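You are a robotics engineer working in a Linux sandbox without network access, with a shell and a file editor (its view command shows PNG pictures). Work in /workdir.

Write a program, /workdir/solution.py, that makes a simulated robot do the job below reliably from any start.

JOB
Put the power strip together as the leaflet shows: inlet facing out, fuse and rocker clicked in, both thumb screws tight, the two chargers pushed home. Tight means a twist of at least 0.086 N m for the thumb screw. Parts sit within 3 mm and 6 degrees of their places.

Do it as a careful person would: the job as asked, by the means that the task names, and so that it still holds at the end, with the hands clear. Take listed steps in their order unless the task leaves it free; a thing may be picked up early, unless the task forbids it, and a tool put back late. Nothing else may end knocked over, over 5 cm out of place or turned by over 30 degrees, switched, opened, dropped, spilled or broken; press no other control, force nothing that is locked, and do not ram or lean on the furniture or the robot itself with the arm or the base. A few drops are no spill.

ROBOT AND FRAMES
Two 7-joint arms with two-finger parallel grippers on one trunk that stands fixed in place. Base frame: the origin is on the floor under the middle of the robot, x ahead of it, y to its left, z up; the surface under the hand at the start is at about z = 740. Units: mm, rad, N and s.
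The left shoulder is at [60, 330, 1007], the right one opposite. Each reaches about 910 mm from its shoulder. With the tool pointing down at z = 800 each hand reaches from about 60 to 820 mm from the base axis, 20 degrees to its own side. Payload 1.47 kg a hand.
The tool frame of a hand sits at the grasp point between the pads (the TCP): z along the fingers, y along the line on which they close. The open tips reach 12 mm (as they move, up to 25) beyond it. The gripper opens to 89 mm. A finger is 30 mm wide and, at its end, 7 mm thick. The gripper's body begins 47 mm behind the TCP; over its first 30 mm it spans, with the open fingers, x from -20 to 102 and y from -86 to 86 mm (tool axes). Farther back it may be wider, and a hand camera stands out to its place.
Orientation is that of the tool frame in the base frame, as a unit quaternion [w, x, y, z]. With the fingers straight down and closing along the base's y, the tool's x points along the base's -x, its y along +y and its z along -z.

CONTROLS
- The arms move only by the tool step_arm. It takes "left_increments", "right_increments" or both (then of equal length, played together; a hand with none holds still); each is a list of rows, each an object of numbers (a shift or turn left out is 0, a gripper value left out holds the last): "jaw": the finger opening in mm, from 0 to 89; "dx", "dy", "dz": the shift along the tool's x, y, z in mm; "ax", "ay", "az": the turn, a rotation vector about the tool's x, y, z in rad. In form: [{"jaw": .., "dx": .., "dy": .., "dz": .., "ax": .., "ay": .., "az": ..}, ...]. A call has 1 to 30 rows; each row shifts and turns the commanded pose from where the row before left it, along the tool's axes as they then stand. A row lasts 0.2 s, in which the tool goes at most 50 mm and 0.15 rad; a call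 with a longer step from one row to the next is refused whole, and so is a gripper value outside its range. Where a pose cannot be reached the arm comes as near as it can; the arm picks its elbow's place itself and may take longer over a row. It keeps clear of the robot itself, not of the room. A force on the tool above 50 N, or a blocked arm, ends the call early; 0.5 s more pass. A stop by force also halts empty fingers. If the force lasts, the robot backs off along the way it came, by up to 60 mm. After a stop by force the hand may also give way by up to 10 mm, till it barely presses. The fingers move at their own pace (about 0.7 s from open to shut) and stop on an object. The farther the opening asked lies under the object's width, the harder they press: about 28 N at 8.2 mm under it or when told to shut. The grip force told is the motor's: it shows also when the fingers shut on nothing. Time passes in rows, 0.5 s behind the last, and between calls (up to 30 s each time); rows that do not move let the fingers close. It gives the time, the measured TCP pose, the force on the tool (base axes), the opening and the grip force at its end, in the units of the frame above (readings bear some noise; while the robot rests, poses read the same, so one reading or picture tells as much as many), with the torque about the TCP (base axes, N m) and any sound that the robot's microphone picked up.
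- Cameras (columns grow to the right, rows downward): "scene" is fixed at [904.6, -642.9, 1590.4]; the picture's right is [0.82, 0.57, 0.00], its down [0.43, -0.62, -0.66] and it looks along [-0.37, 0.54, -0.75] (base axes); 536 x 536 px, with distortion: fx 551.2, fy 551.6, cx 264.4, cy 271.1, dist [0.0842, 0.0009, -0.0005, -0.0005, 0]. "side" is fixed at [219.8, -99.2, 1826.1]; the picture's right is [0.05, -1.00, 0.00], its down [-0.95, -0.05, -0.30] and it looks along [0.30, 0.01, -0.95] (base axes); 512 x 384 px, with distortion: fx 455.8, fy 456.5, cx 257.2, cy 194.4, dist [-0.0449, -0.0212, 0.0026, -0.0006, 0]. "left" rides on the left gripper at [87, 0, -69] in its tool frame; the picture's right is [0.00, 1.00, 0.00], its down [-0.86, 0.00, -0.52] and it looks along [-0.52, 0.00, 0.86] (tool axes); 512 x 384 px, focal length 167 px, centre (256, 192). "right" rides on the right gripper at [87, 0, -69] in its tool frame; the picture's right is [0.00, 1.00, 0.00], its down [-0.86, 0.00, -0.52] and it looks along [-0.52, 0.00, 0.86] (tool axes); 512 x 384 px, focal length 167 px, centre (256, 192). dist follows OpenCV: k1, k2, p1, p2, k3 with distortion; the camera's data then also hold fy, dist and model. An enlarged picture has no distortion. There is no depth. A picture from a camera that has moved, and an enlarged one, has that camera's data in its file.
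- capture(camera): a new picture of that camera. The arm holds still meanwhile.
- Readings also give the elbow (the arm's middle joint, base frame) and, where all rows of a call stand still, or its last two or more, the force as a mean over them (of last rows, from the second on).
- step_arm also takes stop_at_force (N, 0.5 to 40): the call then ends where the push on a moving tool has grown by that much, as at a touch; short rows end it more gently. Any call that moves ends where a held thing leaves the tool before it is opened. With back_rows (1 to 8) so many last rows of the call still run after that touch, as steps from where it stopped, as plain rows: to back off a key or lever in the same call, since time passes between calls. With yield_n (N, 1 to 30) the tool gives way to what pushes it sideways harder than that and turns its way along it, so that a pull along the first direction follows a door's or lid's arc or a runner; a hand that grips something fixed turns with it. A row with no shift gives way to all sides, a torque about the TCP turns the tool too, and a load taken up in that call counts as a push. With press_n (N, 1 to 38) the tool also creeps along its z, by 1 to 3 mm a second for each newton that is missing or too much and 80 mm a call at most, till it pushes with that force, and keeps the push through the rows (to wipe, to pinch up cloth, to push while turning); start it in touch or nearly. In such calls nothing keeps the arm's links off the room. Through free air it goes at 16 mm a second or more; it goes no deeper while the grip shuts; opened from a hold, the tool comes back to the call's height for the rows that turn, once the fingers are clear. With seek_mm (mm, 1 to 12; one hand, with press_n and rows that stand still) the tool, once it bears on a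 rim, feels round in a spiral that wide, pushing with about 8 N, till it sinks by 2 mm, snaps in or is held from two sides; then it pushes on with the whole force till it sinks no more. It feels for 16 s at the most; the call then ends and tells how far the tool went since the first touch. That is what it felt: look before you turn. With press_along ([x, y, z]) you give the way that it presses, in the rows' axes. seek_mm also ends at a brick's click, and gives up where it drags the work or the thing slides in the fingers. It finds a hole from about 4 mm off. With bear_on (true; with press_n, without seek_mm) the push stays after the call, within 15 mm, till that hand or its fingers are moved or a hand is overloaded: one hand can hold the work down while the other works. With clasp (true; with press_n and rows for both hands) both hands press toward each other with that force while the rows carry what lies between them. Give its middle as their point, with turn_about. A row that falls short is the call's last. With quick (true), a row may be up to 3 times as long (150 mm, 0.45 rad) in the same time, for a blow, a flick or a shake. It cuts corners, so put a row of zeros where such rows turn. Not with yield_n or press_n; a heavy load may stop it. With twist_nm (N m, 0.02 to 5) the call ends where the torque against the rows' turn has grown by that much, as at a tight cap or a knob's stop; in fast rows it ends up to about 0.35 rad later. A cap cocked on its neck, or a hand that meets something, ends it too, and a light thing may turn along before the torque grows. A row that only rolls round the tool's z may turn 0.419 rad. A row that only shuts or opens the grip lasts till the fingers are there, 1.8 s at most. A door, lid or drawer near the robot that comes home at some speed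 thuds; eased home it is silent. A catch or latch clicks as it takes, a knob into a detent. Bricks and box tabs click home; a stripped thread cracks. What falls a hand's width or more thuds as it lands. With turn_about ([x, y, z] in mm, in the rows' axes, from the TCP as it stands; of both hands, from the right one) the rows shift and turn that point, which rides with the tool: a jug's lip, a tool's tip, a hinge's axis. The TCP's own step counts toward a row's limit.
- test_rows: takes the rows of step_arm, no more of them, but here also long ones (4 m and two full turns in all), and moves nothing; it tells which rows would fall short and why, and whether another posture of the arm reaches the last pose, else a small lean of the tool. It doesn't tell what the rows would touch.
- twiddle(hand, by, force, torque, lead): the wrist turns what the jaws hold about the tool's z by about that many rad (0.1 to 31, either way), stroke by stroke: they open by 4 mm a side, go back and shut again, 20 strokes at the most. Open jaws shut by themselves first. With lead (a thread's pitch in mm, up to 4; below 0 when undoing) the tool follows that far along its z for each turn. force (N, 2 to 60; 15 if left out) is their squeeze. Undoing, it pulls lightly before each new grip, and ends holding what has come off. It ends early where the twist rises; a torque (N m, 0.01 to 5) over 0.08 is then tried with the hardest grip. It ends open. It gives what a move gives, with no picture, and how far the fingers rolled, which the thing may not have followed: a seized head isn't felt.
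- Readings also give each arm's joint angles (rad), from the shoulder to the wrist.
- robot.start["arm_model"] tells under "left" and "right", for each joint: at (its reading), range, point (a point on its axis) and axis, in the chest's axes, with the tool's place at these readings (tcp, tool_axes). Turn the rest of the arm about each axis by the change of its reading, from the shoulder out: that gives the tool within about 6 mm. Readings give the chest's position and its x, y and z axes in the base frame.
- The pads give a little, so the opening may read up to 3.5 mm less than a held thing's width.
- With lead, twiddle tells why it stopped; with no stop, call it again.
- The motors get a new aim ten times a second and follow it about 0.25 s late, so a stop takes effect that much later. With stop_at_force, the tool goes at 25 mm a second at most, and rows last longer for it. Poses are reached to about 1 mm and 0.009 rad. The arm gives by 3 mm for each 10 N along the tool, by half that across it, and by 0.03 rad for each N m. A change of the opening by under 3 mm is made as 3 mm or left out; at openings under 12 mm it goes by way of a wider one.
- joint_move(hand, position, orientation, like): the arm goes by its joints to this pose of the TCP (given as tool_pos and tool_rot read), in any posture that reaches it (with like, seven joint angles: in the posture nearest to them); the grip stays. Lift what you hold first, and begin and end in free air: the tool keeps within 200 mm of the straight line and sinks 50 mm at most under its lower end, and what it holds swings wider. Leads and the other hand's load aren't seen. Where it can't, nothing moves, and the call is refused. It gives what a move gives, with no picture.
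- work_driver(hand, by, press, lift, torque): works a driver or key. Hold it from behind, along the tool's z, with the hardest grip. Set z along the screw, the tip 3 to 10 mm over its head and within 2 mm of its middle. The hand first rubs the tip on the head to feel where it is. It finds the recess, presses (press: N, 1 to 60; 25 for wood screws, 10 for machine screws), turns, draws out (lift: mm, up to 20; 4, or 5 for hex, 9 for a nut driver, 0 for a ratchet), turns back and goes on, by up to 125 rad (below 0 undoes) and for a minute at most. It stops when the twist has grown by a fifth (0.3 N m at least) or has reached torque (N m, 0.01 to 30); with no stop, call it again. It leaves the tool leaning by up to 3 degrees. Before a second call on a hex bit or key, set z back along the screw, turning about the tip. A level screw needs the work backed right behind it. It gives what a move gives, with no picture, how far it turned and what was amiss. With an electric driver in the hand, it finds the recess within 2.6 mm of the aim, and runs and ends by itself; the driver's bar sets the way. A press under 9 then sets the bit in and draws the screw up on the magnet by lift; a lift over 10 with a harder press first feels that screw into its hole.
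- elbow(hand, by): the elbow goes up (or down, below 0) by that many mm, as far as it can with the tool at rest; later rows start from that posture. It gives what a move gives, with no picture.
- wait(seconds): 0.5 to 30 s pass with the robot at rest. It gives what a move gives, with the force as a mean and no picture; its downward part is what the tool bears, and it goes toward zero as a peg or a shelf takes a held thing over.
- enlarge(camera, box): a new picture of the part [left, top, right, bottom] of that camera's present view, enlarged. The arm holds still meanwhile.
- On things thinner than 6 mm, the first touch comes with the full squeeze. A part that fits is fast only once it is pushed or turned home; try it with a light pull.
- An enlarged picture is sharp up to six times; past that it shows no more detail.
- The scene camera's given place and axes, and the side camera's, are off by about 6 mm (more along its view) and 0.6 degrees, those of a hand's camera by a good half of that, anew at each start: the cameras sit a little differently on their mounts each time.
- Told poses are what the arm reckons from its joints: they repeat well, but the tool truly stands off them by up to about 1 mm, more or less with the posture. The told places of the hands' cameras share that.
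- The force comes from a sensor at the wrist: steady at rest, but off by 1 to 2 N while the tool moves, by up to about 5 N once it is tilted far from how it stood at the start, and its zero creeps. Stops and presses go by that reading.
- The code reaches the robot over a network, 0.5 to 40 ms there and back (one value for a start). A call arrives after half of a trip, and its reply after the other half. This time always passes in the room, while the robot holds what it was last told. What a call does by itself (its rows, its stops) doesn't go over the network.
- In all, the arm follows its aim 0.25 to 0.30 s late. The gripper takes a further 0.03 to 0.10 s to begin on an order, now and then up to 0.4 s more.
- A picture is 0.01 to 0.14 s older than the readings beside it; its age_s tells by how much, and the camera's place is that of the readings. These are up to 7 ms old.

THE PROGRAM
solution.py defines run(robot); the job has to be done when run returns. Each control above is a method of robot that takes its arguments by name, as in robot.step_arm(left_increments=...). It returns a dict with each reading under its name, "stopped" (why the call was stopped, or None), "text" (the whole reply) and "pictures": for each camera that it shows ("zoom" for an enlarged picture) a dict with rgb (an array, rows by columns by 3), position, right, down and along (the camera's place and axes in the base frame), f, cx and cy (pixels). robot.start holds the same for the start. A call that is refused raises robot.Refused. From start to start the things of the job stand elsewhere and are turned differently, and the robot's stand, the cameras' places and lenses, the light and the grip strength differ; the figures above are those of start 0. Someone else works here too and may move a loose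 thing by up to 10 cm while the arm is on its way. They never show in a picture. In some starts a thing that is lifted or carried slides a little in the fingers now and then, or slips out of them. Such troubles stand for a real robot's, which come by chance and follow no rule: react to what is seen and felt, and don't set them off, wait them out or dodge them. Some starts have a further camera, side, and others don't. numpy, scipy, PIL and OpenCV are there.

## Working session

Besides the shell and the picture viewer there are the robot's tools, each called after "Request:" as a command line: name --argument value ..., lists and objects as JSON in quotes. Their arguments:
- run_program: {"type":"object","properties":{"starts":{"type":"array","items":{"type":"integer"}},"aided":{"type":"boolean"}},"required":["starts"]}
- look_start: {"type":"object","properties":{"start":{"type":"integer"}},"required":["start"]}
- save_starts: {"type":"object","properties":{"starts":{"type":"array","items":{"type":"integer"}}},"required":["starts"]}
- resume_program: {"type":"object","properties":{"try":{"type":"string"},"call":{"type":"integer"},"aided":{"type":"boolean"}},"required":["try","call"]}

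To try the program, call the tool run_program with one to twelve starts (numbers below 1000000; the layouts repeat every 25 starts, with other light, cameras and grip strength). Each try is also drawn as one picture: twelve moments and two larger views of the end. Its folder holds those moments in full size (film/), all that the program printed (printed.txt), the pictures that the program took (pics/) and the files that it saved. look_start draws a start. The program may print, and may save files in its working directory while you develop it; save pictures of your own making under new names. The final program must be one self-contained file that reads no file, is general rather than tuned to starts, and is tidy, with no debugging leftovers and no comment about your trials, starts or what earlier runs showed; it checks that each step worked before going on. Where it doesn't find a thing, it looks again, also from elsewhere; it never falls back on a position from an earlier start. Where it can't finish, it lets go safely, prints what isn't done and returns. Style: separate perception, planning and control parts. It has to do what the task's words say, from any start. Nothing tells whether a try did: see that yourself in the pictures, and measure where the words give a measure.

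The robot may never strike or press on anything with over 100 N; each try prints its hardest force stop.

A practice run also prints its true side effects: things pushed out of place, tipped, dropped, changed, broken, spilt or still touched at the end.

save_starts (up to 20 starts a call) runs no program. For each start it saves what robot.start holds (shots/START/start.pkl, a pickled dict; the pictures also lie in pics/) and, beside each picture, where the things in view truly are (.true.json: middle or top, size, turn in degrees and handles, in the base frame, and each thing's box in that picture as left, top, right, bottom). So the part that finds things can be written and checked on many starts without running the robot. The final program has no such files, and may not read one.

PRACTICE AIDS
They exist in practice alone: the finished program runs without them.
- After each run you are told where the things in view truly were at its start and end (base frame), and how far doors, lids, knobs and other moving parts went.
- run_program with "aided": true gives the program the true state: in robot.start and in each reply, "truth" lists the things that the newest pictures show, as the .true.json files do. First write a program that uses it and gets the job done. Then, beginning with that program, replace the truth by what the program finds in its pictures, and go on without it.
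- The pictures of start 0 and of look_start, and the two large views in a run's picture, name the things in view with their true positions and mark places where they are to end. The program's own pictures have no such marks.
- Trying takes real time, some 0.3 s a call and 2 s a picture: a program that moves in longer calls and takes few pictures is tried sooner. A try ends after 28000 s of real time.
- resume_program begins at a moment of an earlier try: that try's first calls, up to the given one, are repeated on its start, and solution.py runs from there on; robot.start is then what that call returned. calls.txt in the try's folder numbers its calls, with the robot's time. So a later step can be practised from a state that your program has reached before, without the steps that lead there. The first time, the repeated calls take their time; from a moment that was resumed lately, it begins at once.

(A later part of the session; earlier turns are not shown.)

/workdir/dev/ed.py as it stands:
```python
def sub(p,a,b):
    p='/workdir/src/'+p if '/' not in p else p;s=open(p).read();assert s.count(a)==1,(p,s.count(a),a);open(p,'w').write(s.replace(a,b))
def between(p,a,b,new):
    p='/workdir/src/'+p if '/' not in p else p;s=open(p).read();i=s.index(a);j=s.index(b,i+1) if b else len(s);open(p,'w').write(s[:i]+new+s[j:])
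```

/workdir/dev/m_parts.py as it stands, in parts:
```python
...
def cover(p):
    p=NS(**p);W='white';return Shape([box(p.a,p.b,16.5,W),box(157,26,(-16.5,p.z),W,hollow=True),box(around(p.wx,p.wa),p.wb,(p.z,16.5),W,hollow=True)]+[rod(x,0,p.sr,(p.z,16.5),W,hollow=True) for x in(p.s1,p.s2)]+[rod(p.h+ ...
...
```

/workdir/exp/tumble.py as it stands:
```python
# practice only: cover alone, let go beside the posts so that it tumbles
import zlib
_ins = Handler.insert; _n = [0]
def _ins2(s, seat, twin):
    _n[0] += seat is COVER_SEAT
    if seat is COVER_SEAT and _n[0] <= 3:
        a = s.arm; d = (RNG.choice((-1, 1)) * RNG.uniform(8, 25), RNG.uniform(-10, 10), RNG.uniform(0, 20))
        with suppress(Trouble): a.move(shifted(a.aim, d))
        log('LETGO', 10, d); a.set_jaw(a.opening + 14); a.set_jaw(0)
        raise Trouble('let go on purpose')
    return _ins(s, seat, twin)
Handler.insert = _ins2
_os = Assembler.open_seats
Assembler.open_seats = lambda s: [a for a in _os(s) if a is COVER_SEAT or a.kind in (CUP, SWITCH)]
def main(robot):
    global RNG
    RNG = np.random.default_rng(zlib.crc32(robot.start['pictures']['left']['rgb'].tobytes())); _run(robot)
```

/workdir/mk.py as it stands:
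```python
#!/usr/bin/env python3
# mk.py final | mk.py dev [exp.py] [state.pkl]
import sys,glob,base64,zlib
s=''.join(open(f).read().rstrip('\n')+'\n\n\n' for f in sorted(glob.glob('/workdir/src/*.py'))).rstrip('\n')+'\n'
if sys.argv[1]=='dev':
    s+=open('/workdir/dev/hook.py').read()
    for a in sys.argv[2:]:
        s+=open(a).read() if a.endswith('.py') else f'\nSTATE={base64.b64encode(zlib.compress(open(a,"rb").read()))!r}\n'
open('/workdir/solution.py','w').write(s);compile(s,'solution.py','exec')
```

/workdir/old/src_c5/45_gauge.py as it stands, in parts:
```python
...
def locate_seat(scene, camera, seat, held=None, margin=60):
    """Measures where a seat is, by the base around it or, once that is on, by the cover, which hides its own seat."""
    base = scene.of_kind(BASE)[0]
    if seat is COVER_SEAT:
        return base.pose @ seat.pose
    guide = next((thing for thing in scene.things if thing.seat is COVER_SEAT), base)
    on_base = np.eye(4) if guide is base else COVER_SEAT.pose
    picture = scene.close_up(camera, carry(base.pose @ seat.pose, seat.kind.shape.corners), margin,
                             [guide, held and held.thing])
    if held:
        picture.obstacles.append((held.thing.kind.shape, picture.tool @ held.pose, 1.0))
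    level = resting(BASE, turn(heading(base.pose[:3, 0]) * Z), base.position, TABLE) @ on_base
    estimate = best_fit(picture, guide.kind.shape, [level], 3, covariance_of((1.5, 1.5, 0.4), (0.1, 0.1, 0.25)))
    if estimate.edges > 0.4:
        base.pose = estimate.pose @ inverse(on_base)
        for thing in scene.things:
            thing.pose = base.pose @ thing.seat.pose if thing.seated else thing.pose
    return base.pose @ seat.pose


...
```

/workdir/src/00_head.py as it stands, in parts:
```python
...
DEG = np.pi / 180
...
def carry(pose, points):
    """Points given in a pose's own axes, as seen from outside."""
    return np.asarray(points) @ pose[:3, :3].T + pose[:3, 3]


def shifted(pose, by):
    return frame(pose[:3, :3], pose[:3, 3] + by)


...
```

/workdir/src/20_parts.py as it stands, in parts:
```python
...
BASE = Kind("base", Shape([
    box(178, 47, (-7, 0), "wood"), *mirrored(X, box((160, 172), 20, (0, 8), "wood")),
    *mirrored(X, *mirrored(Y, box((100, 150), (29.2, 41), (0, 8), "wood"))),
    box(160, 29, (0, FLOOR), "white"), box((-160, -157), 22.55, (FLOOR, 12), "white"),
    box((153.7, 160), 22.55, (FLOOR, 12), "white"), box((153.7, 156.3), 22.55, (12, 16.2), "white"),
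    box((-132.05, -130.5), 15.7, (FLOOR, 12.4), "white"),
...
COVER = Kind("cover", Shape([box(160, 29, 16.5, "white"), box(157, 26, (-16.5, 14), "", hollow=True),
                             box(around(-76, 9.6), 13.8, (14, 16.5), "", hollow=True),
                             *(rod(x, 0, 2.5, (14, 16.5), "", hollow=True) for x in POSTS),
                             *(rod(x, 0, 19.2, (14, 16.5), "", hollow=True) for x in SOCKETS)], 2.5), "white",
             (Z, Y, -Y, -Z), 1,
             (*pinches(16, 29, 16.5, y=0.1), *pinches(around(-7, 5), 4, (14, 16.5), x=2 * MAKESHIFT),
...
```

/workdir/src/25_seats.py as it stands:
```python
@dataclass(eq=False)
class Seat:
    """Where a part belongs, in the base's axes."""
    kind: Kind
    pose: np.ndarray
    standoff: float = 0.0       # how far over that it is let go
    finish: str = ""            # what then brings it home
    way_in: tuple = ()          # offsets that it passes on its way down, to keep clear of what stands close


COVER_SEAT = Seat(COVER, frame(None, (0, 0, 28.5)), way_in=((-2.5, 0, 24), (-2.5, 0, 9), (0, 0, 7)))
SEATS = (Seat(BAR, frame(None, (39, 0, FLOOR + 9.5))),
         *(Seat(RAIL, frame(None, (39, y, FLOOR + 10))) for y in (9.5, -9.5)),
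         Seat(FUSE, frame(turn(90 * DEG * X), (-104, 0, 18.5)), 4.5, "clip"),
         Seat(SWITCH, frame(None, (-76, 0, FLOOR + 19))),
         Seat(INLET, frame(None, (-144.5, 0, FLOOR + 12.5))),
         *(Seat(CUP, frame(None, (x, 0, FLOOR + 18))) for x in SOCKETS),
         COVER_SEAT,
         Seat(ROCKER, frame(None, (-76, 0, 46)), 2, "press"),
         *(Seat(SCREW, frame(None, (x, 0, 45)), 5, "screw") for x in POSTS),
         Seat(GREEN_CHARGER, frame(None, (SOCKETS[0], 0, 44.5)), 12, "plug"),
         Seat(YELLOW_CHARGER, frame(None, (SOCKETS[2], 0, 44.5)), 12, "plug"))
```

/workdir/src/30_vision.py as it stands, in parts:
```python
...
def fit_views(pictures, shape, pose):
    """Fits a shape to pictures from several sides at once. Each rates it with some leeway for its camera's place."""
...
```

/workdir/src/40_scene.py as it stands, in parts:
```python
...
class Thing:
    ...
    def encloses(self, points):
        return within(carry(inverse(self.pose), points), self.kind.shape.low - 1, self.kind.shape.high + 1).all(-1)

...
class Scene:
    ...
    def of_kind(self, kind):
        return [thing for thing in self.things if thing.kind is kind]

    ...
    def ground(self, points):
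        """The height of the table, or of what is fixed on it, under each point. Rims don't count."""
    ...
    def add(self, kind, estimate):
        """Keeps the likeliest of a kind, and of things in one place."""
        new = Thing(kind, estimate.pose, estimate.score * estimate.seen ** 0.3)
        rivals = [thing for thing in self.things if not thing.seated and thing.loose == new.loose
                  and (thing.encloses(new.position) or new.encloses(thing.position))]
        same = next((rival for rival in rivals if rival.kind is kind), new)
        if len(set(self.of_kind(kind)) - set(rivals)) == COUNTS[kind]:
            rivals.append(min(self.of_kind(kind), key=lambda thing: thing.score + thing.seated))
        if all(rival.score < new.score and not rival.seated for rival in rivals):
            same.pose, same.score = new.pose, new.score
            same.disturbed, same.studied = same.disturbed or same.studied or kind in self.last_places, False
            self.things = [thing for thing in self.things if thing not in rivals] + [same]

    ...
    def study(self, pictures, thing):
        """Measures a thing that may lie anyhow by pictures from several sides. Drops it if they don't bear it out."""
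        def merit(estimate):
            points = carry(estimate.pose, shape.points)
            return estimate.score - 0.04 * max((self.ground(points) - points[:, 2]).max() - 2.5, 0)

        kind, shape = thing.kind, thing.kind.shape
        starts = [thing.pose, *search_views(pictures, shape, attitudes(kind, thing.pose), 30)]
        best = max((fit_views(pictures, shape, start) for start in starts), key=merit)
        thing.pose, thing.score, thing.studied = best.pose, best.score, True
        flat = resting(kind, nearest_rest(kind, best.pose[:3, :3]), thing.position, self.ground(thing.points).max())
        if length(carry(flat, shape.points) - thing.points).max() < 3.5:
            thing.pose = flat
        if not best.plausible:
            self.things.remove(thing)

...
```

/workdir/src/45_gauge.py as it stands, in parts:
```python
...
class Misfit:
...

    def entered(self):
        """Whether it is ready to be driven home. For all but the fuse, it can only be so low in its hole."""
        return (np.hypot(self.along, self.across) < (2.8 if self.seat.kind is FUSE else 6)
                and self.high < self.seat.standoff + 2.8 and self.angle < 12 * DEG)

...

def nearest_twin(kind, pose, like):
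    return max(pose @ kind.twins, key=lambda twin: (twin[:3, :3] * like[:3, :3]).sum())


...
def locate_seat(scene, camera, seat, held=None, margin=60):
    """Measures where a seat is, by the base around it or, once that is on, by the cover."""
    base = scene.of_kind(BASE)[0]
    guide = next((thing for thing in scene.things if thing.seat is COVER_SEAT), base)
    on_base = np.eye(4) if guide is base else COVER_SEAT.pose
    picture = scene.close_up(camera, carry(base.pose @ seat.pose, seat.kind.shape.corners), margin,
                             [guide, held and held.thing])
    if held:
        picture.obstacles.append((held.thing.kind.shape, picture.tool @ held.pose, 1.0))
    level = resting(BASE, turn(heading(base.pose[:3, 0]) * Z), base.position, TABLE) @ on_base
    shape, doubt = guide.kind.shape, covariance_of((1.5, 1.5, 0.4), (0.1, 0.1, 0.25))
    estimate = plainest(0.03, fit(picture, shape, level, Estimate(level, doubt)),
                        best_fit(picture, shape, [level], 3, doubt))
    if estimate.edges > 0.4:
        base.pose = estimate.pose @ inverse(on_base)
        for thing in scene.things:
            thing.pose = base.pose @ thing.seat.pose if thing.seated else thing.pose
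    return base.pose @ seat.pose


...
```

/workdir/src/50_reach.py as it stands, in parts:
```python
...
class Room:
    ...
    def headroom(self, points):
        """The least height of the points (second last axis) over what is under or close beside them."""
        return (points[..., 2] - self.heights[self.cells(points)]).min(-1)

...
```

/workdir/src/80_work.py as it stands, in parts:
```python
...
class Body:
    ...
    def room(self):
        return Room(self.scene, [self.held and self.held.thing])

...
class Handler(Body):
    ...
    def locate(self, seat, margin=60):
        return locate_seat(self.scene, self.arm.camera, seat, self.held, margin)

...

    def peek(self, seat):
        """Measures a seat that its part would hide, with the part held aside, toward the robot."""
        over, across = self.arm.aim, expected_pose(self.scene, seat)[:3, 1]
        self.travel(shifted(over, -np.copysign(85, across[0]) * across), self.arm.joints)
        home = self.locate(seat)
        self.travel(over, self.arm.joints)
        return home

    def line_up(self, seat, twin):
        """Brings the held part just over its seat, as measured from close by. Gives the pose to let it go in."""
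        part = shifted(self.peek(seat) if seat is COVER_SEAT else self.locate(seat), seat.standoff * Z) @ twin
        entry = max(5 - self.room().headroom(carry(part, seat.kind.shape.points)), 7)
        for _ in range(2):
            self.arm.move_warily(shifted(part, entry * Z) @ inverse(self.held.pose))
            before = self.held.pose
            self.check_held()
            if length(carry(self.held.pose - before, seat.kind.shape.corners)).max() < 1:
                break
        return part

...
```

```bash
cd /workdir && cat > /tmp/e4.py <<'E'
exec(open('dev/ed.py').read())
between('80_work.py','    def peek(self, seat):','    def line_up','')
sub('80_work.py','''        part = shifted(self.peek(seat) if seat is COVER_SEAT else self.locate(seat), seat.standoff * Z) @ twin
        entry = max(5 - self.room().headroom(carry(part, seat.kind.shape.points)), 7)
        for _ in range(2):
''','''        for _ in range(2):
            part = shifted(self.locate(seat), seat.standoff * Z) @ twin
            entry = max(5 - self.room().headroom(carry(part, seat.kind.shape.points)), 7)
''')
sub('45_gauge.py','''once that is on, by the cover."""
    base = scene.of_kind(BASE)[0]
''','''once that is on, by the cover, which hides its own seat."""
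    base = scene.of_kind(BASE)[0]
    if seat is COVER_SEAT:
        return base.pose @ seat.pose
''')
between('45_gauge.py','    def entered(self):','\n\ndef nearest_twin','''    def near(self):
        return np.hypot(self.along, self.across) < self.seat.leeway

    def entered(self):
        return self.near() and self.high < self.seat.standoff + 2.8 and self.angle < 12 * DEG

    def home(self):
        return self.near() and self.high < 2.3 and self.angle < 5 * DEG
''')
sub('25_seats.py','''    way_in: tuple''','''    leeway: float = 2.7         # how far aside it may seem to be; more where only its hole lets it stand so low
    way_in: tuple''')
sub('25_seats.py','28.5)), way_in','28.5)), leeway=4, way_in')
sub('25_seats.py','2, "press")','2, "press", 5)')
sub('25_seats.py','5, "screw")','5, "screw", 6)')
s=open('src/25_seats.py').read().replace('12, "plug")','12, "plug", 6)');open('src/25_seats.py','w').write(s)
sub('40_scene.py','''        """Keeps the likeliest of a kind, and of things in one place."""
        new = Thing(kind, estimate.pose, estimate.score * estimate.seen ** 0.3)
        rivals = [thing for thing in self.things if not thing.seated and thing.loose == new.loose
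                  and (thing.encloses(new.position) or new.encloses(thing.position))]
''','''        """Keeps the likeliest of a kind, and of things in one place, though a fallen cover may lie over others."""
        new = Thing(kind, estimate.pose, estimate.score * estimate.seen ** 0.3)
        rivals = [thing for thing in self.things if not thing.seated and thing.loose == new.loose
                  and (thing.encloses(new.position) or new.encloses(thing.position))
                  and not (COVER in self.last_places and (thing.kind is COVER) != (kind is COVER))]
''')
sub('40_scene.py','''        def merit(estimate):
            points = carry(estimate.pose, shape.points)
            return estimate.score - 0.04 * max((self.ground(points) - points[:, 2]).max() - 2.5, 0)
''','''        def sunk(estimate):
            points = carry(estimate.pose, shape.points)
            return max((self.ground(points) - points[:, 2]).max() - 2.5, 0)
''')
sub('40_scene.py','''        best = max((fit_views(pictures, shape, start) for start in starts), key=merit)
''','''        best = max((fit_views(pictures, shape, start) for start in starts), key=lambda e: e.score - 0.04 * sunk(e))
''')
sub('40_scene.py','''        if not best.plausible:
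            self.things.remove(thing)''','''        if not best.plausible or (kind is COVER and sunk(best) > 8):
            self.things.remove(thing)''')
E
python3 /tmp/e4.py; awk 'length>120{print FILENAME": "FNR}' src/*.py; sed -i 's/a.kind in (CUP, SWITCH)/a.kind in (CUP, SWITCH, INLET)/; s/_n\[0\] <= 3/_n[0] <= 2/; s/RNG.uniform(8, 25)/RNG.uniform(3, 25)/' exp/tumble.py; ./mk.py dev exp/tumble.py
```

```text
(no output)
```

Request:
run_program --starts '[1550,1551,1552,1553,1554,1555]' --aided true

```text
start 1550: the program ran to its end; ended at 734 s after 597 calls; force stops 0; side effects: ps screw2 on the floor; picture: runs/035_start1550/film.png
truly, at the start (base frame, mm): copper earth bar middle [568.0, 260.0, 757.0], turned -77.0 degrees; brass contact rail middle [642.0, 316.0, 758.0], turned 81.0 degrees; brass contact rail middle [711.0, 143.0, 750.0], turned 90.0 degrees; mains inlet middle [462.0, -21.0, 752.0], turned -15.0 degrees; switch block middle [437.0, 102.0, 759.0], turned -133.0 degrees; socket cup middle [448.0, -328.0, 758.0], turned -173.0 degrees; socket cup middle [453.0, -236.0, 758.0], turned -161.0 degrees; socket cup middle [459.0, -522.0, 758.0], turned -75.0 degrees; socket cup middle [604.0, -400.0, 758.0], turned -47.0 degrees; strip cover middle [697.0, -137.0, 756.0], turned -86.0 degrees; cartridge fuse middle [426.0, -68.0, 743.0], turned -92.0 degrees; red rocker middle [482.0, -145.0, 748.0], turned -1.0 degrees; thumb screw middle [748.0, 146.0, 749.0], turned -166.0 degrees; thumb screw middle [431.0, -156.0, 749.0], turned 62.0 degrees; green charger middle [821.0, 206.0, 758.0], turned -108.0 degrees; yellow charger middle [467.0, 40.0, 758.0], turned -10.0 degrees
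truly, at the end (base frame, mm):

start 1551: the program ran to its end; ended at 547 s after 484 calls; force stops 0; side effects: none; picture: runs/035_start1551/film.png
truly, at the start (base frame, mm): copper earth bar middle [682.0, 200.0, 757.0], turned -84.0 degrees; brass contact rail middle [791.0, 61.0, 750.0], turned 3.0 degrees; brass contact rail middle [763.0, 190.0, 758.0], turned -90.0 degrees; mains inlet middle [558.0, 79.0, 752.0], turned 98.0 degrees; switch block middle [619.0, -157.0, 759.0], turned 83.0 degrees; socket cup middle [623.0, -449.0, 758.0], turned 104.0 degrees; socket cup middle [745.0, -458.0, 758.0], turned -77.0 degrees; socket cup middle [693.0, -546.0, 758.0], turned 160.0 degrees; socket cup middle [592.0, -525.0, 758.0], turned 27.0 degrees; strip cover middle [818.0, -175.0, 756.0], turned -104.0 degrees; cartridge fuse middle [581.0, -198.0, 743.0], turned -81.0 degrees; red rocker middle [557.0, -240.0, 748.0], turned -129.0 degrees; thumb screw middle [529.0, 191.0, 749.0], turned 64.0 degrees; thumb screw middle [620.0, -49.0, 749.0], turned -83.0 degrees; green charger middle [855.0, 166.0, 758.0], turned 53.0 degrees; yellow charger middle [607.0, 12.0, 758.0], turned -155.0 degrees
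truly, at the end (base frame, mm): copper earth bar middle [682.0, 200.0, 757.0], turned -84.0 degrees; brass contact rail middle [791.0, 61.0, 750.0], turned 3.0 degrees; brass contact rail middle [763.0, 190.0, 758.0], turned -90.0 degrees; mains inlet middle [684.0, 14.0, 765.0], turned -90.0 degrees; switch block middle [685.0, -54.0, 772.0], turned -90.0 degrees; socket cup middle [685.0, -100.0, 771.0], turned -90.0 degrees; socket cup middle [686.0, -238.0, 771.0], turned 90.0 degrees; socket cup middle [685.0, -146.0, 771.0], turned -90.0 degrees; socket cup middle [685.0, -192.0, 771.0], turned -90.0 degrees; strip cover middle [685.0, -131.0, 775.0], turned -90.0 degrees; cartridge fuse middle [581.0, -198.0, 743.0], turned -81.0 degrees; red rocker middle [557.0, -240.0, 748.0], turned -129.0 degrees; thumb screw middle [529.0, 191.0, 749.0], turned 64.0 degrees; thumb screw middle [620.0, -49.0, 749.0], turned -83.0 degrees; green charger middle [855.0, 166.0, 758.0], turned 53.0 degrees; yellow charger middle [611.0, 11.0, 758.0], turned -74.0 degrees

start 1552: the program ran to its end; ended at 1187 s after 891 calls; force stops 0; side effects: none; picture: runs/035_start1552/film.png
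truly, at the start (base frame, mm): copper earth bar middle [649.0, 364.0, 757.0], turned -85.0 degrees; brass contact rail middle [731.0, 284.0, 758.0], turned 87.0 degrees; brass contact rail middle [815.0, 278.0, 750.0], turned -94.0 degrees; mains inlet middle [566.0, 45.0, 752.0], turned -97.0 degrees; switch block middle [506.0, 52.0, 759.0], turned -120.0 degrees; socket cup middle [692.0, -345.0, 758.0], turned -16.0 degrees; socket cup middle [736.0, -264.0, 758.0], turned 106.0 degrees; socket cup middle [564.0, -207.0, 758.0], turned -179.0 degrees; socket cup middle [602.0, -382.0, 758.0], turned 27.0 degrees; strip cover middle [751.0, -23.0, 756.0], turned 93.0 degrees; cartridge fuse middle [493.0, -93.0, 743.0], turned -104.0 degrees; red rocker middle [548.0, -290.0, 748.0], turned -69.0 degrees; thumb screw middle [742.0, 168.0, 749.0], turned 39.0 degrees; thumb screw middle [626.0, 469.0, 749.0], turned 62.0 degrees; green charger middle [486.0, 164.0, 758.0], turned 164.0 degrees; yellow charger middle [477.0, 274.0, 758.0], turned 82.0 degrees
truly, at the end (base frame, mm): copper earth bar middle [649.0, 364.0, 757.0], turned -85.0 degrees; brass contact rail middle [731.0, 284.0, 758.0], turned 87.0 degrees; brass contact rail middle [815.0, 278.0, 750.0], turned -94.0 degrees; mains inlet middle [635.0, 116.0, 765.0], turned -90.0 degrees; switch block middle [635.0, 47.0, 772.0], turned 90.0 degrees; socket cup middle [635.0, 1.0, 771.0], turned 90.0 degrees; socket cup middle [635.0, -91.0, 771.0], turned -91.0 degrees; socket cup middle [635.0, -45.0, 771.0], turned -90.0 degrees; socket cup middle [634.0, -137.0, 771.0], turned -90.0 degrees; strip cover middle [659.0, -32.0, 786.0], turned -90.0 degrees; cartridge fuse middle [493.0,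 -93.0, 743.0], turned -104.0 degrees; red rocker middle [548.0, -290.0, 748.0], turned -69.0 degrees; thumb screw middle [742.0, 168.0, 749.0], turned 39.0 degrees; thumb screw middle [626.0, 469.0, 749.0], turned 62.0 degrees; green charger middle [486.0, 164.0, 758.0], turned 164.0 degrees; yellow charger middle [477.0, 274.0, 758.0], turned 82.0 degrees

start 1553: the program ran to its end; ended at 551 s after 479 calls; force stops 0; side effects: none; picture: runs/035_start1553/film.png
truly, at the start (base frame, mm): copper earth bar middle [272.0, 53.0, 749.0], turned 86.0 degrees; brass contact rail middle [448.0, 229.0, 758.0], turned -92.0 degrees; brass contact rail middle [554.0, 137.0, 750.0], turned -115.0 degrees; mains inlet middle [311.0, -246.0, 752.0], turned -17.0 degrees; switch block middle [331.0, 50.0, 759.0], turned 26.0 degrees; socket cup middle [510.0, -372.0, 758.0], turned -47.0 degrees; socket cup middle [461.0, -297.0, 758.0], turned -99.0 degrees; socket cup middle [299.0, -386.0, 758.0], turned 50.0 degrees; socket cup middle [623.0, -357.0, 758.0], turned 38.0 degrees; strip cover middle [548.0, -140.0, 756.0], turned -85.0 degrees; cartridge fuse middle [350.0, -171.0, 743.0], turned -69.0 degrees; red rocker middle [283.0, -127.0, 748.0], turned 44.0 degrees; thumb screw middle [393.0, 360.0, 749.0], turned -56.0 degrees; thumb screw middle [277.0, 246.0, 749.0], turned -17.0 degrees; green charger middle [300.0, 349.0, 758.0], turned -134.0 degrees; yellow charger middle [675.0, 314.0, 758.0], turned 89.0 degrees
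truly, at the end (base frame, mm): copper earth bar middle [272.0, 53.0, 749.0], turned 86.0 degrees; brass contact rail middle [448.0, 229.0, 758.0], turned -92.0 degrees; brass contact rail middle [554.0, 137.0, 750.0], turned -115.0 degrees; mains inlet middle [435.0, 64.0, 765.0], turned -89.0 degrees; switch block middle [435.0, -4.0, 772.0], turned -90.0 degrees; socket cup middle [435.0, -50.0, 771.0], turned 90.0 degrees; socket cup middle [435.0, -96.0, 771.0], turned 90.0 degrees; socket cup middle [436.0, -188.0, 771.0], turned -90.0 degrees; socket cup middle [435.0, -142.0, 771.0], turned -90.0 degrees; strip cover middle [435.0, -80.0, 775.0], turned -90.0 degrees; cartridge fuse middle [326.0, -147.0, 743.0], turned 123.0 degrees; red rocker middle [283.0, -127.0, 748.0], turned 44.0 degrees; thumb screw middle [393.0, 360.0, 749.0], turned -56.0 degrees; thumb screw middle [277.0, 246.0, 749.0], turned -17.0 degrees; green charger middle [300.0, 349.0, 758.0], turned -134.0 degrees; yellow charger middle [675.0, 314.0, 758.0], turned 89.0 degrees

start 1554: the program ran to its end; ended at 626 s after 513 calls; force stops 0; side effects: none; picture: runs/035_start1554/film.png
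truly, at the start (base frame, mm): copper earth bar middle [894.0, 163.0, 749.0], turned 159.0 degrees; brass contact rail middle [630.0, 213.0, 758.0], turned 95.0 degrees; brass contact rail middle [692.0, 90.0, 758.0], turned -6.0 degrees; mains inlet middle [561.0, -167.0, 752.0], turned -9.0 degrees; switch block middle [454.0, -186.0, 759.0], turned 14.0 degrees; socket cup middle [526.0, -375.0, 758.0], turned 63.0 degrees; socket cup middle [662.0, -484.0, 758.0], turned 64.0 degrees; socket cup middle [641.0, -344.0, 758.0], turned -117.0 degrees; socket cup middle [610.0, -600.0, 758.0], turned -74.0 degrees; strip cover middle [776.0, -236.0, 756.0], turned -89.0 degrees; cartridge fuse middle [504.0, -78.0, 743.0], turned -69.0 degrees; red rocker middle [508.0, -294.0, 748.0], turned 130.0 degrees; thumb screw middle [725.0, 69.0, 749.0], turned -169.0 degrees; thumb screw middle [453.0, 81.0, 749.0], turned -66.0 degrees; green charger middle [497.0, 151.0, 758.0], turned 8.0 degrees; yellow charger middle [515.0, 3.0, 758.0], turned 54.0 degrees
truly, at the end (base frame, mm): copper earth bar middle [894.0, 163.0, 749.0], turned 159.0 degrees; brass contact rail middle [630.0, 213.0, 758.0], turned 95.0 degrees; brass contact rail middle [692.0, 90.0, 758.0], turned -6.0 degrees; mains inlet middle [636.0, 15.0, 765.0], turned -90.0 degrees; switch block middle [635.0, -54.0, 772.0], turned -90.0 degrees; socket cup middle [636.0, -192.0, 771.0], turned -90.0 degrees; socket cup middle [636.0, -146.0, 771.0], turned -90.0 degrees; socket cup middle [635.0, -238.0, 771.0], turned 90.0 degrees; socket cup middle [635.0, -100.0, 771.0], turned 90.0 degrees; strip cover middle [635.0, -130.0, 775.0], turned -90.0 degrees; cartridge fuse middle [506.0,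 -84.0, 743.0], turned 111.0 degrees; red rocker middle [508.0, -294.0, 748.0], turned 130.0 degrees; thumb screw middle [725.0, 69.0, 749.0], turned -169.0 degrees; thumb screw middle [453.0, 81.0, 749.0], turned -66.0 degrees; green charger middle [497.0, 151.0, 758.0], turned 8.0 degrees; yellow charger middle [469.0, 48.0, 758.0], turned 20.0 degrees

start 1555: the program ran to its end; ended at 737 s after 577 calls; force stops 0; side effects: none; picture: runs/035_start1555/film.png
truly, at the start (base frame, mm): copper earth bar middle [625.0, 190.0, 757.0], turned -90.0 degrees; brass contact rail middle [688.0, 190.0, 758.0], turned -87.0 degrees; brass contact rail middle [837.0, 109.0, 750.0], turned -123.0 degrees; mains inlet middle [452.0, -75.0, 752.0], turned 25.0 degrees; switch block middle [620.0, -328.0, 759.0], turned -161.0 degrees; socket cup middle [724.0, -390.0, 758.0], turned 175.0 degrees; socket cup middle [568.0, -574.0, 758.0], turned 52.0 degrees; socket cup middle [526.0, -219.0, 758.0], turned -14.0 degrees; socket cup middle [621.0, -449.0, 758.0], turned 111.0 degrees; strip cover middle [727.0, -153.0, 756.0], turned -95.0 degrees; cartridge fuse middle [501.0, -44.0, 743.0], turned -90.0 degrees; red rocker middle [565.0, -360.0, 748.0], turned -180.0 degrees; thumb screw middle [825.0, -51.0, 749.0], turned -88.0 degrees; thumb screw middle [516.0, -83.0, 749.0], turned -150.0 degrees; green charger middle [463.0, 27.0, 758.0], turned -74.0 degrees; yellow charger middle [479.0, 252.0, 758.0], turned 102.0 degrees
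truly, at the end (base frame, mm): copper earth bar middle [625.0, 190.0, 757.0], turned -90.0 degrees; brass contact rail middle [688.0, 190.0, 758.0], turned -87.0 degrees; brass contact rail middle [837.0, 109.0, 750.0], turned -123.0 degrees; mains inlet middle [636.0, 15.0, 765.0], turned -90.0 degrees; switch block middle [636.0, -53.0, 772.0], turned 90.0 degrees; socket cup middle [635.0, -191.0, 771.0], turned -90.0 degrees; socket cup middle [636.0, -237.0, 771.0], turned -90.0 degrees; socket cup middle [635.0, -99.0, 771.0], turned 90.0 degrees; socket cup middle [635.0, -145.0, 771.0], turned -90.0 degrees; strip cover middle [635.0, -129.0, 775.0], turned -90.0 degrees; cartridge fuse middle [501.0, -44.0, 743.0], turned -90.0 degrees; red rocker middle [565.0, -360.0, 748.0], turned -180.0 degrees; thumb screw middle [825.0, -51.0, 749.0], turned -88.0 degrees; thumb screw middle [495.0, -97.0, 749.0], turned 42.0 degrees; green charger middle [444.0, 32.0, 758.0], turned -168.0 degrees; yellow charger middle [479.0, 252.0, 758.0], turned 102.0 degrees
```

```bash
cd /workdir && ls runs | tail -20 && ls runs/035*1552* | head -30 && diff -r src old/src_030 | wc -l
```

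```text
032_start1557
032_start1558
032_start1559
032_start1563
032_start1565
032_start1572
033_start1550
033_start1557
033_start1558
033_start1572
034_start1550
034_start1557
034_start1558
034_start1572
035_start1550
035_start1551
035_start1552
035_start1553
035_start1554
035_start1555
calls.txt
f0061_rescan.jpg
f0062_rescan.jpg
f0063_rescan.jpg
f0067_rescan.jpg
f0081_rescan.jpg
f0088_rescan.jpg
f0094_rescan.jpg
f0109_rescan.jpg
f0110_rescan.jpg
f0112_rescan.jpg
f0113_rescan.jpg
f0119_rescan.jpg
f0129_rescan.jpg
f0130_rescan.jpg
f0131_rescan.jpg
f0146_rescan.jpg
f0147_rescan.jpg
f0148_rescan.jpg
f0149_rescan.jpg
f0155_follow.jpg
f0156_follow.jpg
f0157_follow.jpg
f0163_held.jpg
f0166_held.jpg
f0167_locate.jpg
f0169_held.jpg
f0174_locate.jpg
f0175_inspect.jpg
f0177_follow.jpg
172
```

```bash
cd /workdir && diff -ru old/src_030 src | head -450
```

```text
diff -ru old/src_030/20_parts.py src/20_parts.py
--- old/src_030/20_parts.py	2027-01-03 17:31:22.147235378 +0000
+++ src/20_parts.py	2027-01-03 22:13:19.229146899 +0000
@@ -1,3 +1,12 @@
+TABLE = 740
+FLOOR = 6
+SOCKETS = (-30, 16, 62, 108)
+POSTS = (-126, 145)
+ROUND = 24
+MAKESHIFT = 6       # the drawback of a pinch that only serves to fetch a part nearer or to turn it over
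+MOST_CANT = 0.55    # the slope (sine) of the line that the fingers close on, up to which a part falls free of them
+
+
 @dataclass(eq=False)
 class Kind:
     """A kind of thing. A part's z points up as it is fitted, and its x runs along the strip, away from the inlet."""
@@ -9,6 +18,7 @@
     pinches: tuple = ()
     reversible: bool = False    # whether it is the same upside down
     unsteady: tuple = ()        # directions that may point up when it is let go, for it then falls into a rest
+    most_cant: float = MOST_CANT
 
     @property
     def long(self):
@@ -32,13 +42,6 @@
                 pinches(9, 18, (5, 29), y=0.1) + pinches(12.8, 14, (5, 29), x=0.1) + pinches(1.5, 9.5, 32, z=1.5))
 
 
-TABLE = 740
-FLOOR = 6
-SOCKETS = (-30, 16, 62, 108)
-POSTS = (-126, 145)
-ROUND = 24
-MAKESHIFT = 6       # the drawback of a pinch that only serves to fetch a part nearer
-
 BASE = Kind("base", Shape([
     box(178, 47, (-7, 0), "wood"), *mirrored(X, box((160, 172), 20, (0, 8), "wood")),
     *mirrored(X, *mirrored(Y, box((100, 150), (29.2, 41), (0, 8), "wood"))),
@@ -94,8 +97,11 @@
                              box(around(-76, 9.6), 13.8, (14, 16.5), "", hollow=True),
                              *(rod(x, 0, 2.5, (14, 16.5), "", hollow=True) for x in POSTS),
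                              *(rod(x, 0, 19.2, (14, 16.5), "", hollow=True) for x in SOCKETS)], 2.5), "white",
-             (Z, Y, -Y, -Z), 1, (*pinches(16, 29, 16.5, y=0.1), *pinches(around(-7, 5), 4, (14, 16.5), x=MAKESHIFT),
-                                 *pinches((157, 160), 26, (-16.5, 14), x=2 * MAKESHIFT)))
+             (Z, Y, -Y, -Z), 1,
+             (*pinches(16, 29, 16.5, y=0.1), *pinches(around(-7, 5), 4, (14, 16.5), x=2 * MAKESHIFT),
+              *pinches(16, (26, 29), 16.5, y=MAKESHIFT, z=MAKESHIFT),
+              *pinches(16, (-29, -26), 16.5, y=MAKESHIFT, z=MAKESHIFT)),
+             unsteady=tuple(unit(side + up * Z) for side in (Y, -Y) for up in (-0.18, 1.2)), most_cant=1)
 ROCKER = Kind("rocker", Shape([box(8.84, 12.84, (-8, -1.7), "red"), box(8.62, 12.62, (-1.7, 7.65), "red")]), "red",
               (Z, X, Y, -Z), 2, pinches(9, 13, 8, x=0, y=0.1))
 SCREW = Kind("thumb screw", Shape([rod(0, 0, 8.89, (0.96, 11.04), "black"), rod(0, 0, 7.92, (0, 12), "black"),
diff -ru old/src_030/25_seats.py src/25_seats.py
--- old/src_030/25_seats.py	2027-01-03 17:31:22.148644599 +0000
+++ src/25_seats.py	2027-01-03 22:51:44.650862314 +0000
@@ -5,10 +5,11 @@
     pose: np.ndarray
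     standoff: float = 0.0       # how far over that it is let go
     finish: str = ""            # what then brings it home
+    leeway: float = 2.7         # how far aside it may seem to be; more where only its hole lets it stand so low
     way_in: tuple = ()          # offsets that it passes on its way down, to keep clear of what stands close
 
 
-COVER_SEAT = Seat(COVER, frame(None, (0, 0, 28.5)), way_in=((-2.5, 0, 24), (-2.5, 0, 9), (0, 0, 7)))
+COVER_SEAT = Seat(COVER, frame(None, (0, 0, 28.5)), leeway=4, way_in=((-2.5, 0, 24), (-2.5, 0, 9), (0, 0, 7)))
 SEATS = (Seat(BAR, frame(None, (39, 0, FLOOR + 9.5))),
          *(Seat(RAIL, frame(None, (39, y, FLOOR + 10))) for y in (9.5, -9.5)),
          Seat(FUSE, frame(turn(90 * DEG * X), (-104, 0, 18.5)), 4.5, "clip"),
@@ -16,7 +17,7 @@
          Seat(INLET, frame(None, (-144.5, 0, FLOOR + 12.5))),
          *(Seat(CUP, frame(None, (x, 0, FLOOR + 18))) for x in SOCKETS),
          COVER_SEAT,
-         Seat(ROCKER, frame(None, (-76, 0, 46)), 2, "press"),
-         *(Seat(SCREW, frame(None, (x, 0, 45)), 5, "screw") for x in POSTS),
-         Seat(GREEN_CHARGER, frame(None, (SOCKETS[0], 0, 44.5)), 12, "plug"),
-         Seat(YELLOW_CHARGER, frame(None, (SOCKETS[2], 0, 44.5)), 12, "plug"))
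+         Seat(ROCKER, frame(None, (-76, 0, 46)), 2, "press", 5),
+         *(Seat(SCREW, frame(None, (x, 0, 45)), 5, "screw", 6) for x in POSTS),
+         Seat(GREEN_CHARGER, frame(None, (SOCKETS[0], 0, 44.5)), 12, "plug", 6),
+         Seat(YELLOW_CHARGER, frame(None, (SOCKETS[2], 0, 44.5)), 12, "plug", 6))
diff -ru old/src_030/40_scene.py src/40_scene.py
--- old/src_030/40_scene.py	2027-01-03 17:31:22.147617658 +0000
+++ src/40_scene.py	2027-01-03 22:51:44.651204645 +0000
@@ -230,10 +230,11 @@
         return self.refit(close, kind, best.pose) if best.score > 0.6 * LIKELY else best
 
     def add(self, kind, estimate):
-        """Keeps the likeliest of a kind, and of things in one place."""
+        """Keeps the likeliest of a kind, and of things in one place, though a fallen cover may lie over others."""
         new = Thing(kind, estimate.pose, estimate.score * estimate.seen ** 0.3)
         rivals = [thing for thing in self.things if not thing.seated and thing.loose == new.loose
-                  and (thing.encloses(new.position) or new.encloses(thing.position))]
+                  and (thing.encloses(new.position) or new.encloses(thing.position))
+                  and not (COVER in self.last_places and (thing.kind is COVER) != (kind is COVER))]
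         same = next((rival for rival in rivals if rival.kind is kind), new)
         if len(set(self.of_kind(kind)) - set(rivals)) == COUNTS[kind]:
             rivals.append(min(self.of_kind(kind), key=lambda thing: thing.score + thing.seated))
@@ -258,18 +259,18 @@
 
     def study(self, pictures, thing):
         """Measures a thing that may lie anyhow by pictures from several sides. Drops it if they don't bear it out."""
-        def merit(estimate):
+        def sunk(estimate):
             points = carry(estimate.pose, shape.points)
-            return estimate.score - 0.04 * max((self.ground(points) - points[:, 2]).max() - 2.5, 0)
+            return max((self.ground(points) - points[:, 2]).max() - 2.5, 0)
 
         kind, shape = thing.kind, thing.kind.shape
         starts = [thing.pose, *search_views(pictures, shape, attitudes(kind, thing.pose), 30)]
-        best = max((fit_views(pictures, shape, start) for start in starts), key=merit)
+        best = max((fit_views(pictures, shape, start) for start in starts), key=lambda e: e.score - 0.04 * sunk(e))
         thing.pose, thing.score, thing.studied = best.pose, best.score, True
         flat = resting(kind, nearest_rest(kind, best.pose[:3, :3]), thing.position, self.ground(thing.points).max())
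         if length(carry(flat, shape.points) - thing.points).max() < 3.5:
             thing.pose = flat
-        if not best.plausible:
+        if not best.plausible or (kind is COVER and sunk(best) > 8):
             self.things.remove(thing)
 
     def forget(self, thing):
diff -ru old/src_030/45_gauge.py src/45_gauge.py
--- old/src_030/45_gauge.py	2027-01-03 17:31:22.150039390 +0000
+++ src/45_gauge.py	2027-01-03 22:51:44.650467574 +0000
@@ -7,12 +7,14 @@
     high: float
     angle: float
 
+    def near(self):
+        return np.hypot(self.along, self.across) < self.seat.leeway
+
     def entered(self):
-        return (np.hypot(self.along, self.across) < 2.8 and self.high < self.seat.standoff + 2.8
-                and self.angle < 12 * DEG)
+        return self.near() and self.high < self.seat.standoff + 2.8 and self.angle < 12 * DEG
 
     def home(self):
-        return np.hypot(self.along, self.across) < 2.6 and self.high < 2.3 and self.angle < 5 * DEG
+        return self.near() and self.high < 2.3 and self.angle < 5 * DEG
 
 
 def nearest_twin(kind, pose, like):
diff -ru old/src_030/50_reach.py src/50_reach.py
--- old/src_030/50_reach.py	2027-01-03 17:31:22.149735580 +0000
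+++ src/50_reach.py	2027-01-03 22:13:19.229595770 +0000
@@ -70,6 +70,15 @@
     return length((points[..., None, :] - along_arm)[..., :2]).min((-1, -2)) > 205
 
 
+def canted(tool):
+    """Whether the hand lies on its side, with one finger under what it holds."""
+    return abs(tool[2, 1]) > MOST_CANT
+
+
+def drawn_back(tool):
+    return shifted(tool, -42 * tool[:3, 2] * (X + Y))
+
+
 class Room:
     """What the arm, the hand and a held part have to keep clear of."""
     CELL, CELLS, CORNER = 5, (300, 480), np.array([-200, -1200])
@@ -118,9 +127,12 @@
         return None, np.inf
 
     def working_posture(self, hand, tool, height=70):
-        """The same for a pose that the tool has to come down to, from a height over it."""
+        """The same for a pose that the tool has to come down to, from a height over it, and get away from again."""
         joints, cost = self.posture(hand, tool)
-        return (joints, cost) if cost < np.inf and len(postures(hand, shifted(tool, height * Z))[0]) else (None, np.inf)
+        free = cost < np.inf and len(postures(hand, shifted(tool, height * Z))[0])
+        if free and canted(tool):
+            free = self.gap(drawn_back(tool), 0, 60) and self.posture(hand, drawn_back(tool))[1] < np.inf
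+        return (joints, cost) if free else (None, np.inf)
 
     def rise_needed(self, tool, load):
         """How far the tool has to go up before it and its load (points in its axes) can be moved about."""
diff -ru old/src_030/60_plan.py src/60_plan.py
--- old/src_030/60_plan.py	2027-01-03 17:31:22.149837610 +0000
+++ src/60_plan.py	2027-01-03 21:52:56.171038121 +0000
@@ -78,11 +78,11 @@
     def __init__(self, room, kind, pose, grips, in_seat=False):
         self.room, self.grips, self.joints = room, grips, {}
         twins = pose @ kind.twins
-        self.twins = twins[(np.abs(twins[:, 2, :3] @ grips.tools[:, :3, 1].T) < 0.55).any(1)]
+        self.twins = twins[(np.abs(twins[:, 2, :3] @ grips.tools[:, :3, 1].T) < kind.most_cant).any(1)]
         tools = self.twins[:, None] @ grips.tools
         lean, cant = np.arccos(np.clip(-tools[..., 2, 2], -1, 1)), np.abs(tools[..., 2, 1])
         height = (grips.outlines @ self.twins[:, 2, :3].T).min(1).T + pose[2, 3] - TABLE
-        fit = (height > 0.1) & (lean < 92 * DEG) & (cant < 0.55) & (in_seat * grips.costs < MAKESHIFT)
+        fit = (height > 0.1) & (lean < 92 * DEG) & (cant < kind.most_cant) & (in_seat * grips.costs < MAKESHIFT)
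         costs = np.where(fit, grips.costs / 2, np.inf) + room.misgivings(tools)
         costs += (1.0 if in_seat else 0.6) * lean ** 2 + 3 * cant + 0.6 / np.clip(height, 1, 4)
         flanges = tools[..., :3, 3] - WRIST_TO_TCP[2] * tools[..., :3, 2]
diff -ru old/src_030/80_work.py src/80_work.py
--- old/src_030/80_work.py	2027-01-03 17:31:22.149942460 +0000
+++ src/80_work.py	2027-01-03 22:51:44.650118724 +0000
@@ -1,5 +1,6 @@
 FAR_VIEWS = (340, 130), (350, 0, -350)
 CLOSE_VIEWS = (90, 240, 390), (480, 240, 0, -240, -480)
+HEAVIEST = 3.2      # N, more than any one part weighs
 
 
 class Body:
@@ -175,7 +176,7 @@
         height = (tips[:, 2] - self.scene.ground(tips)).min()
         thing.disturbed, thing.studied = True, False
         arm.set_jaw(opening)
-        along_pads = Z - tool[2, 1] * tool[:3, 1]
+        unladen, along_pads = arm.force[2], Z - tool[2, 1] * tool[:3, 1]
         arm.move(shifted(tool, along_pads * (arm.aim - tool)[2, 3] / along_pads[2]))
         arm.move_warily(shifted(tool, max(3 - height, 0) * Z))
         if height < 3:
@@ -188,7 +189,16 @@
             arm.set_jaw(opening)
             raise Trouble(f"the fingers shut to {width:.1f} mm, not on the {thing.kind.name}")
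         self.held, arm.gripped_width = Held(thing, inverse(grip.tool)), min(arm.opening, grip.width)
+        self.lift(unladen)
+
+    def lift(self, unladen):
+        """Raises the part just gripped. If its weight shows that more is coming along, it is left where it was."""
+        arm, start = self.arm, self.arm.aim
         self.withdraw(30)
+        if unladen - arm.force[2] > HEAVIEST:
+            arm.feel(start, force=10)
+            self.let_go(LEAST_PLAY)
+            raise Trouble("the part is fast to something")
         self.check_held()
 
     def carry_over(self, transfer, goal):
@@ -207,7 +217,9 @@
 
     def let_go(self, play):
         thing, thing.pose, self.held = self.held.thing, self.arm.pose @ self.held.pose, None
-        self.arm.set_jaw(max(self.arm.opening + play, 12))
+        self.arm.set_jaw(max(self.arm.opening + (26 if canted(self.arm.aim) else play), 12))
+        if canted(self.arm.aim):
+            self.arm.move_warily(drawn_back(self.arm.aim))
         self.leave()
 
     def height_over(self, part):
@@ -281,10 +293,11 @@
                 self.withdraw(30)
                 if arm.opening > 1.5:
                     self.lay_aside()
+            with suppress(Trouble):
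+                if arm.opening > 1.5:
+                    return self.let_go(12)
             self.held = None
         with suppress(Trouble):
-            if held and arm.opening > 1.5:
-                arm.set_jaw(arm.opening + 12)
             self.leave()
 
     def lay_aside(self):
diff -ru old/src_030/90_job.py src/90_job.py
--- old/src_030/90_job.py	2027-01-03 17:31:22.150151410 +0000
+++ src/90_job.py	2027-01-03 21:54:02.488991925 +0000
@@ -24,13 +24,17 @@
         return misfit
 
     def review(self):
-        """Checks that no part has been knocked out of its seat, as far as later ones don't cover it."""
+        """Checks that the parts still in view are in their seats. Cups over one that isn't have to come out too."""
         seated = [thing for seat in SEATS for thing in self.scene.things if thing.seat is seat]
         for k, thing in enumerate(seated):
-            if not thing.seat.finish and not any(later.encloses(thing.points).any() for later in seated[k + 1:]):
-                seat, thing.seat = thing.seat, None
-                self.inspect(thing, seat, Misfit.home)
-                thing.seat = seat
+            stack = [later for later in seated[k:] if later.encloses(thing.points).any()]
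+            if not thing.seat.finish and len(stack) < 4 and all(later.kind is CUP for later in stack[1:]):
+                try:
+                    self.inspect(thing, thing.seat, Misfit.home)
+                except Trouble:
+                    for part in stack:
+                        part.seat = None
+                    raise
 
     def reach_over(self, thing, seat, height, opening, most_lean, **options):
         """Hovers over a seat. Gives the tool's pose, in the seat's axes, that has the fingertips so high over it."""
@@ -119,7 +123,7 @@
                 arm.twiddle(-7, -SCREW_PITCH, 2 * SCREW_TORQUE)
             elif misfit and misfit.entered():
                 arm.set_jaw(min(arm.opening, 34))
-                place = carry(expected_pose(self.scene, seat), on_seat[:3, 3]) + max(misfit.high, 0) * Z
+                place = thing.position + (on_seat[2, 3] - min(misfit.high, 0)) * Z
                 arm.move_warily(frame(arm.aim[:3, :3], place))
             else:
                 raise Trouble("the thumb screw isn't seen to stand in its hole")
```

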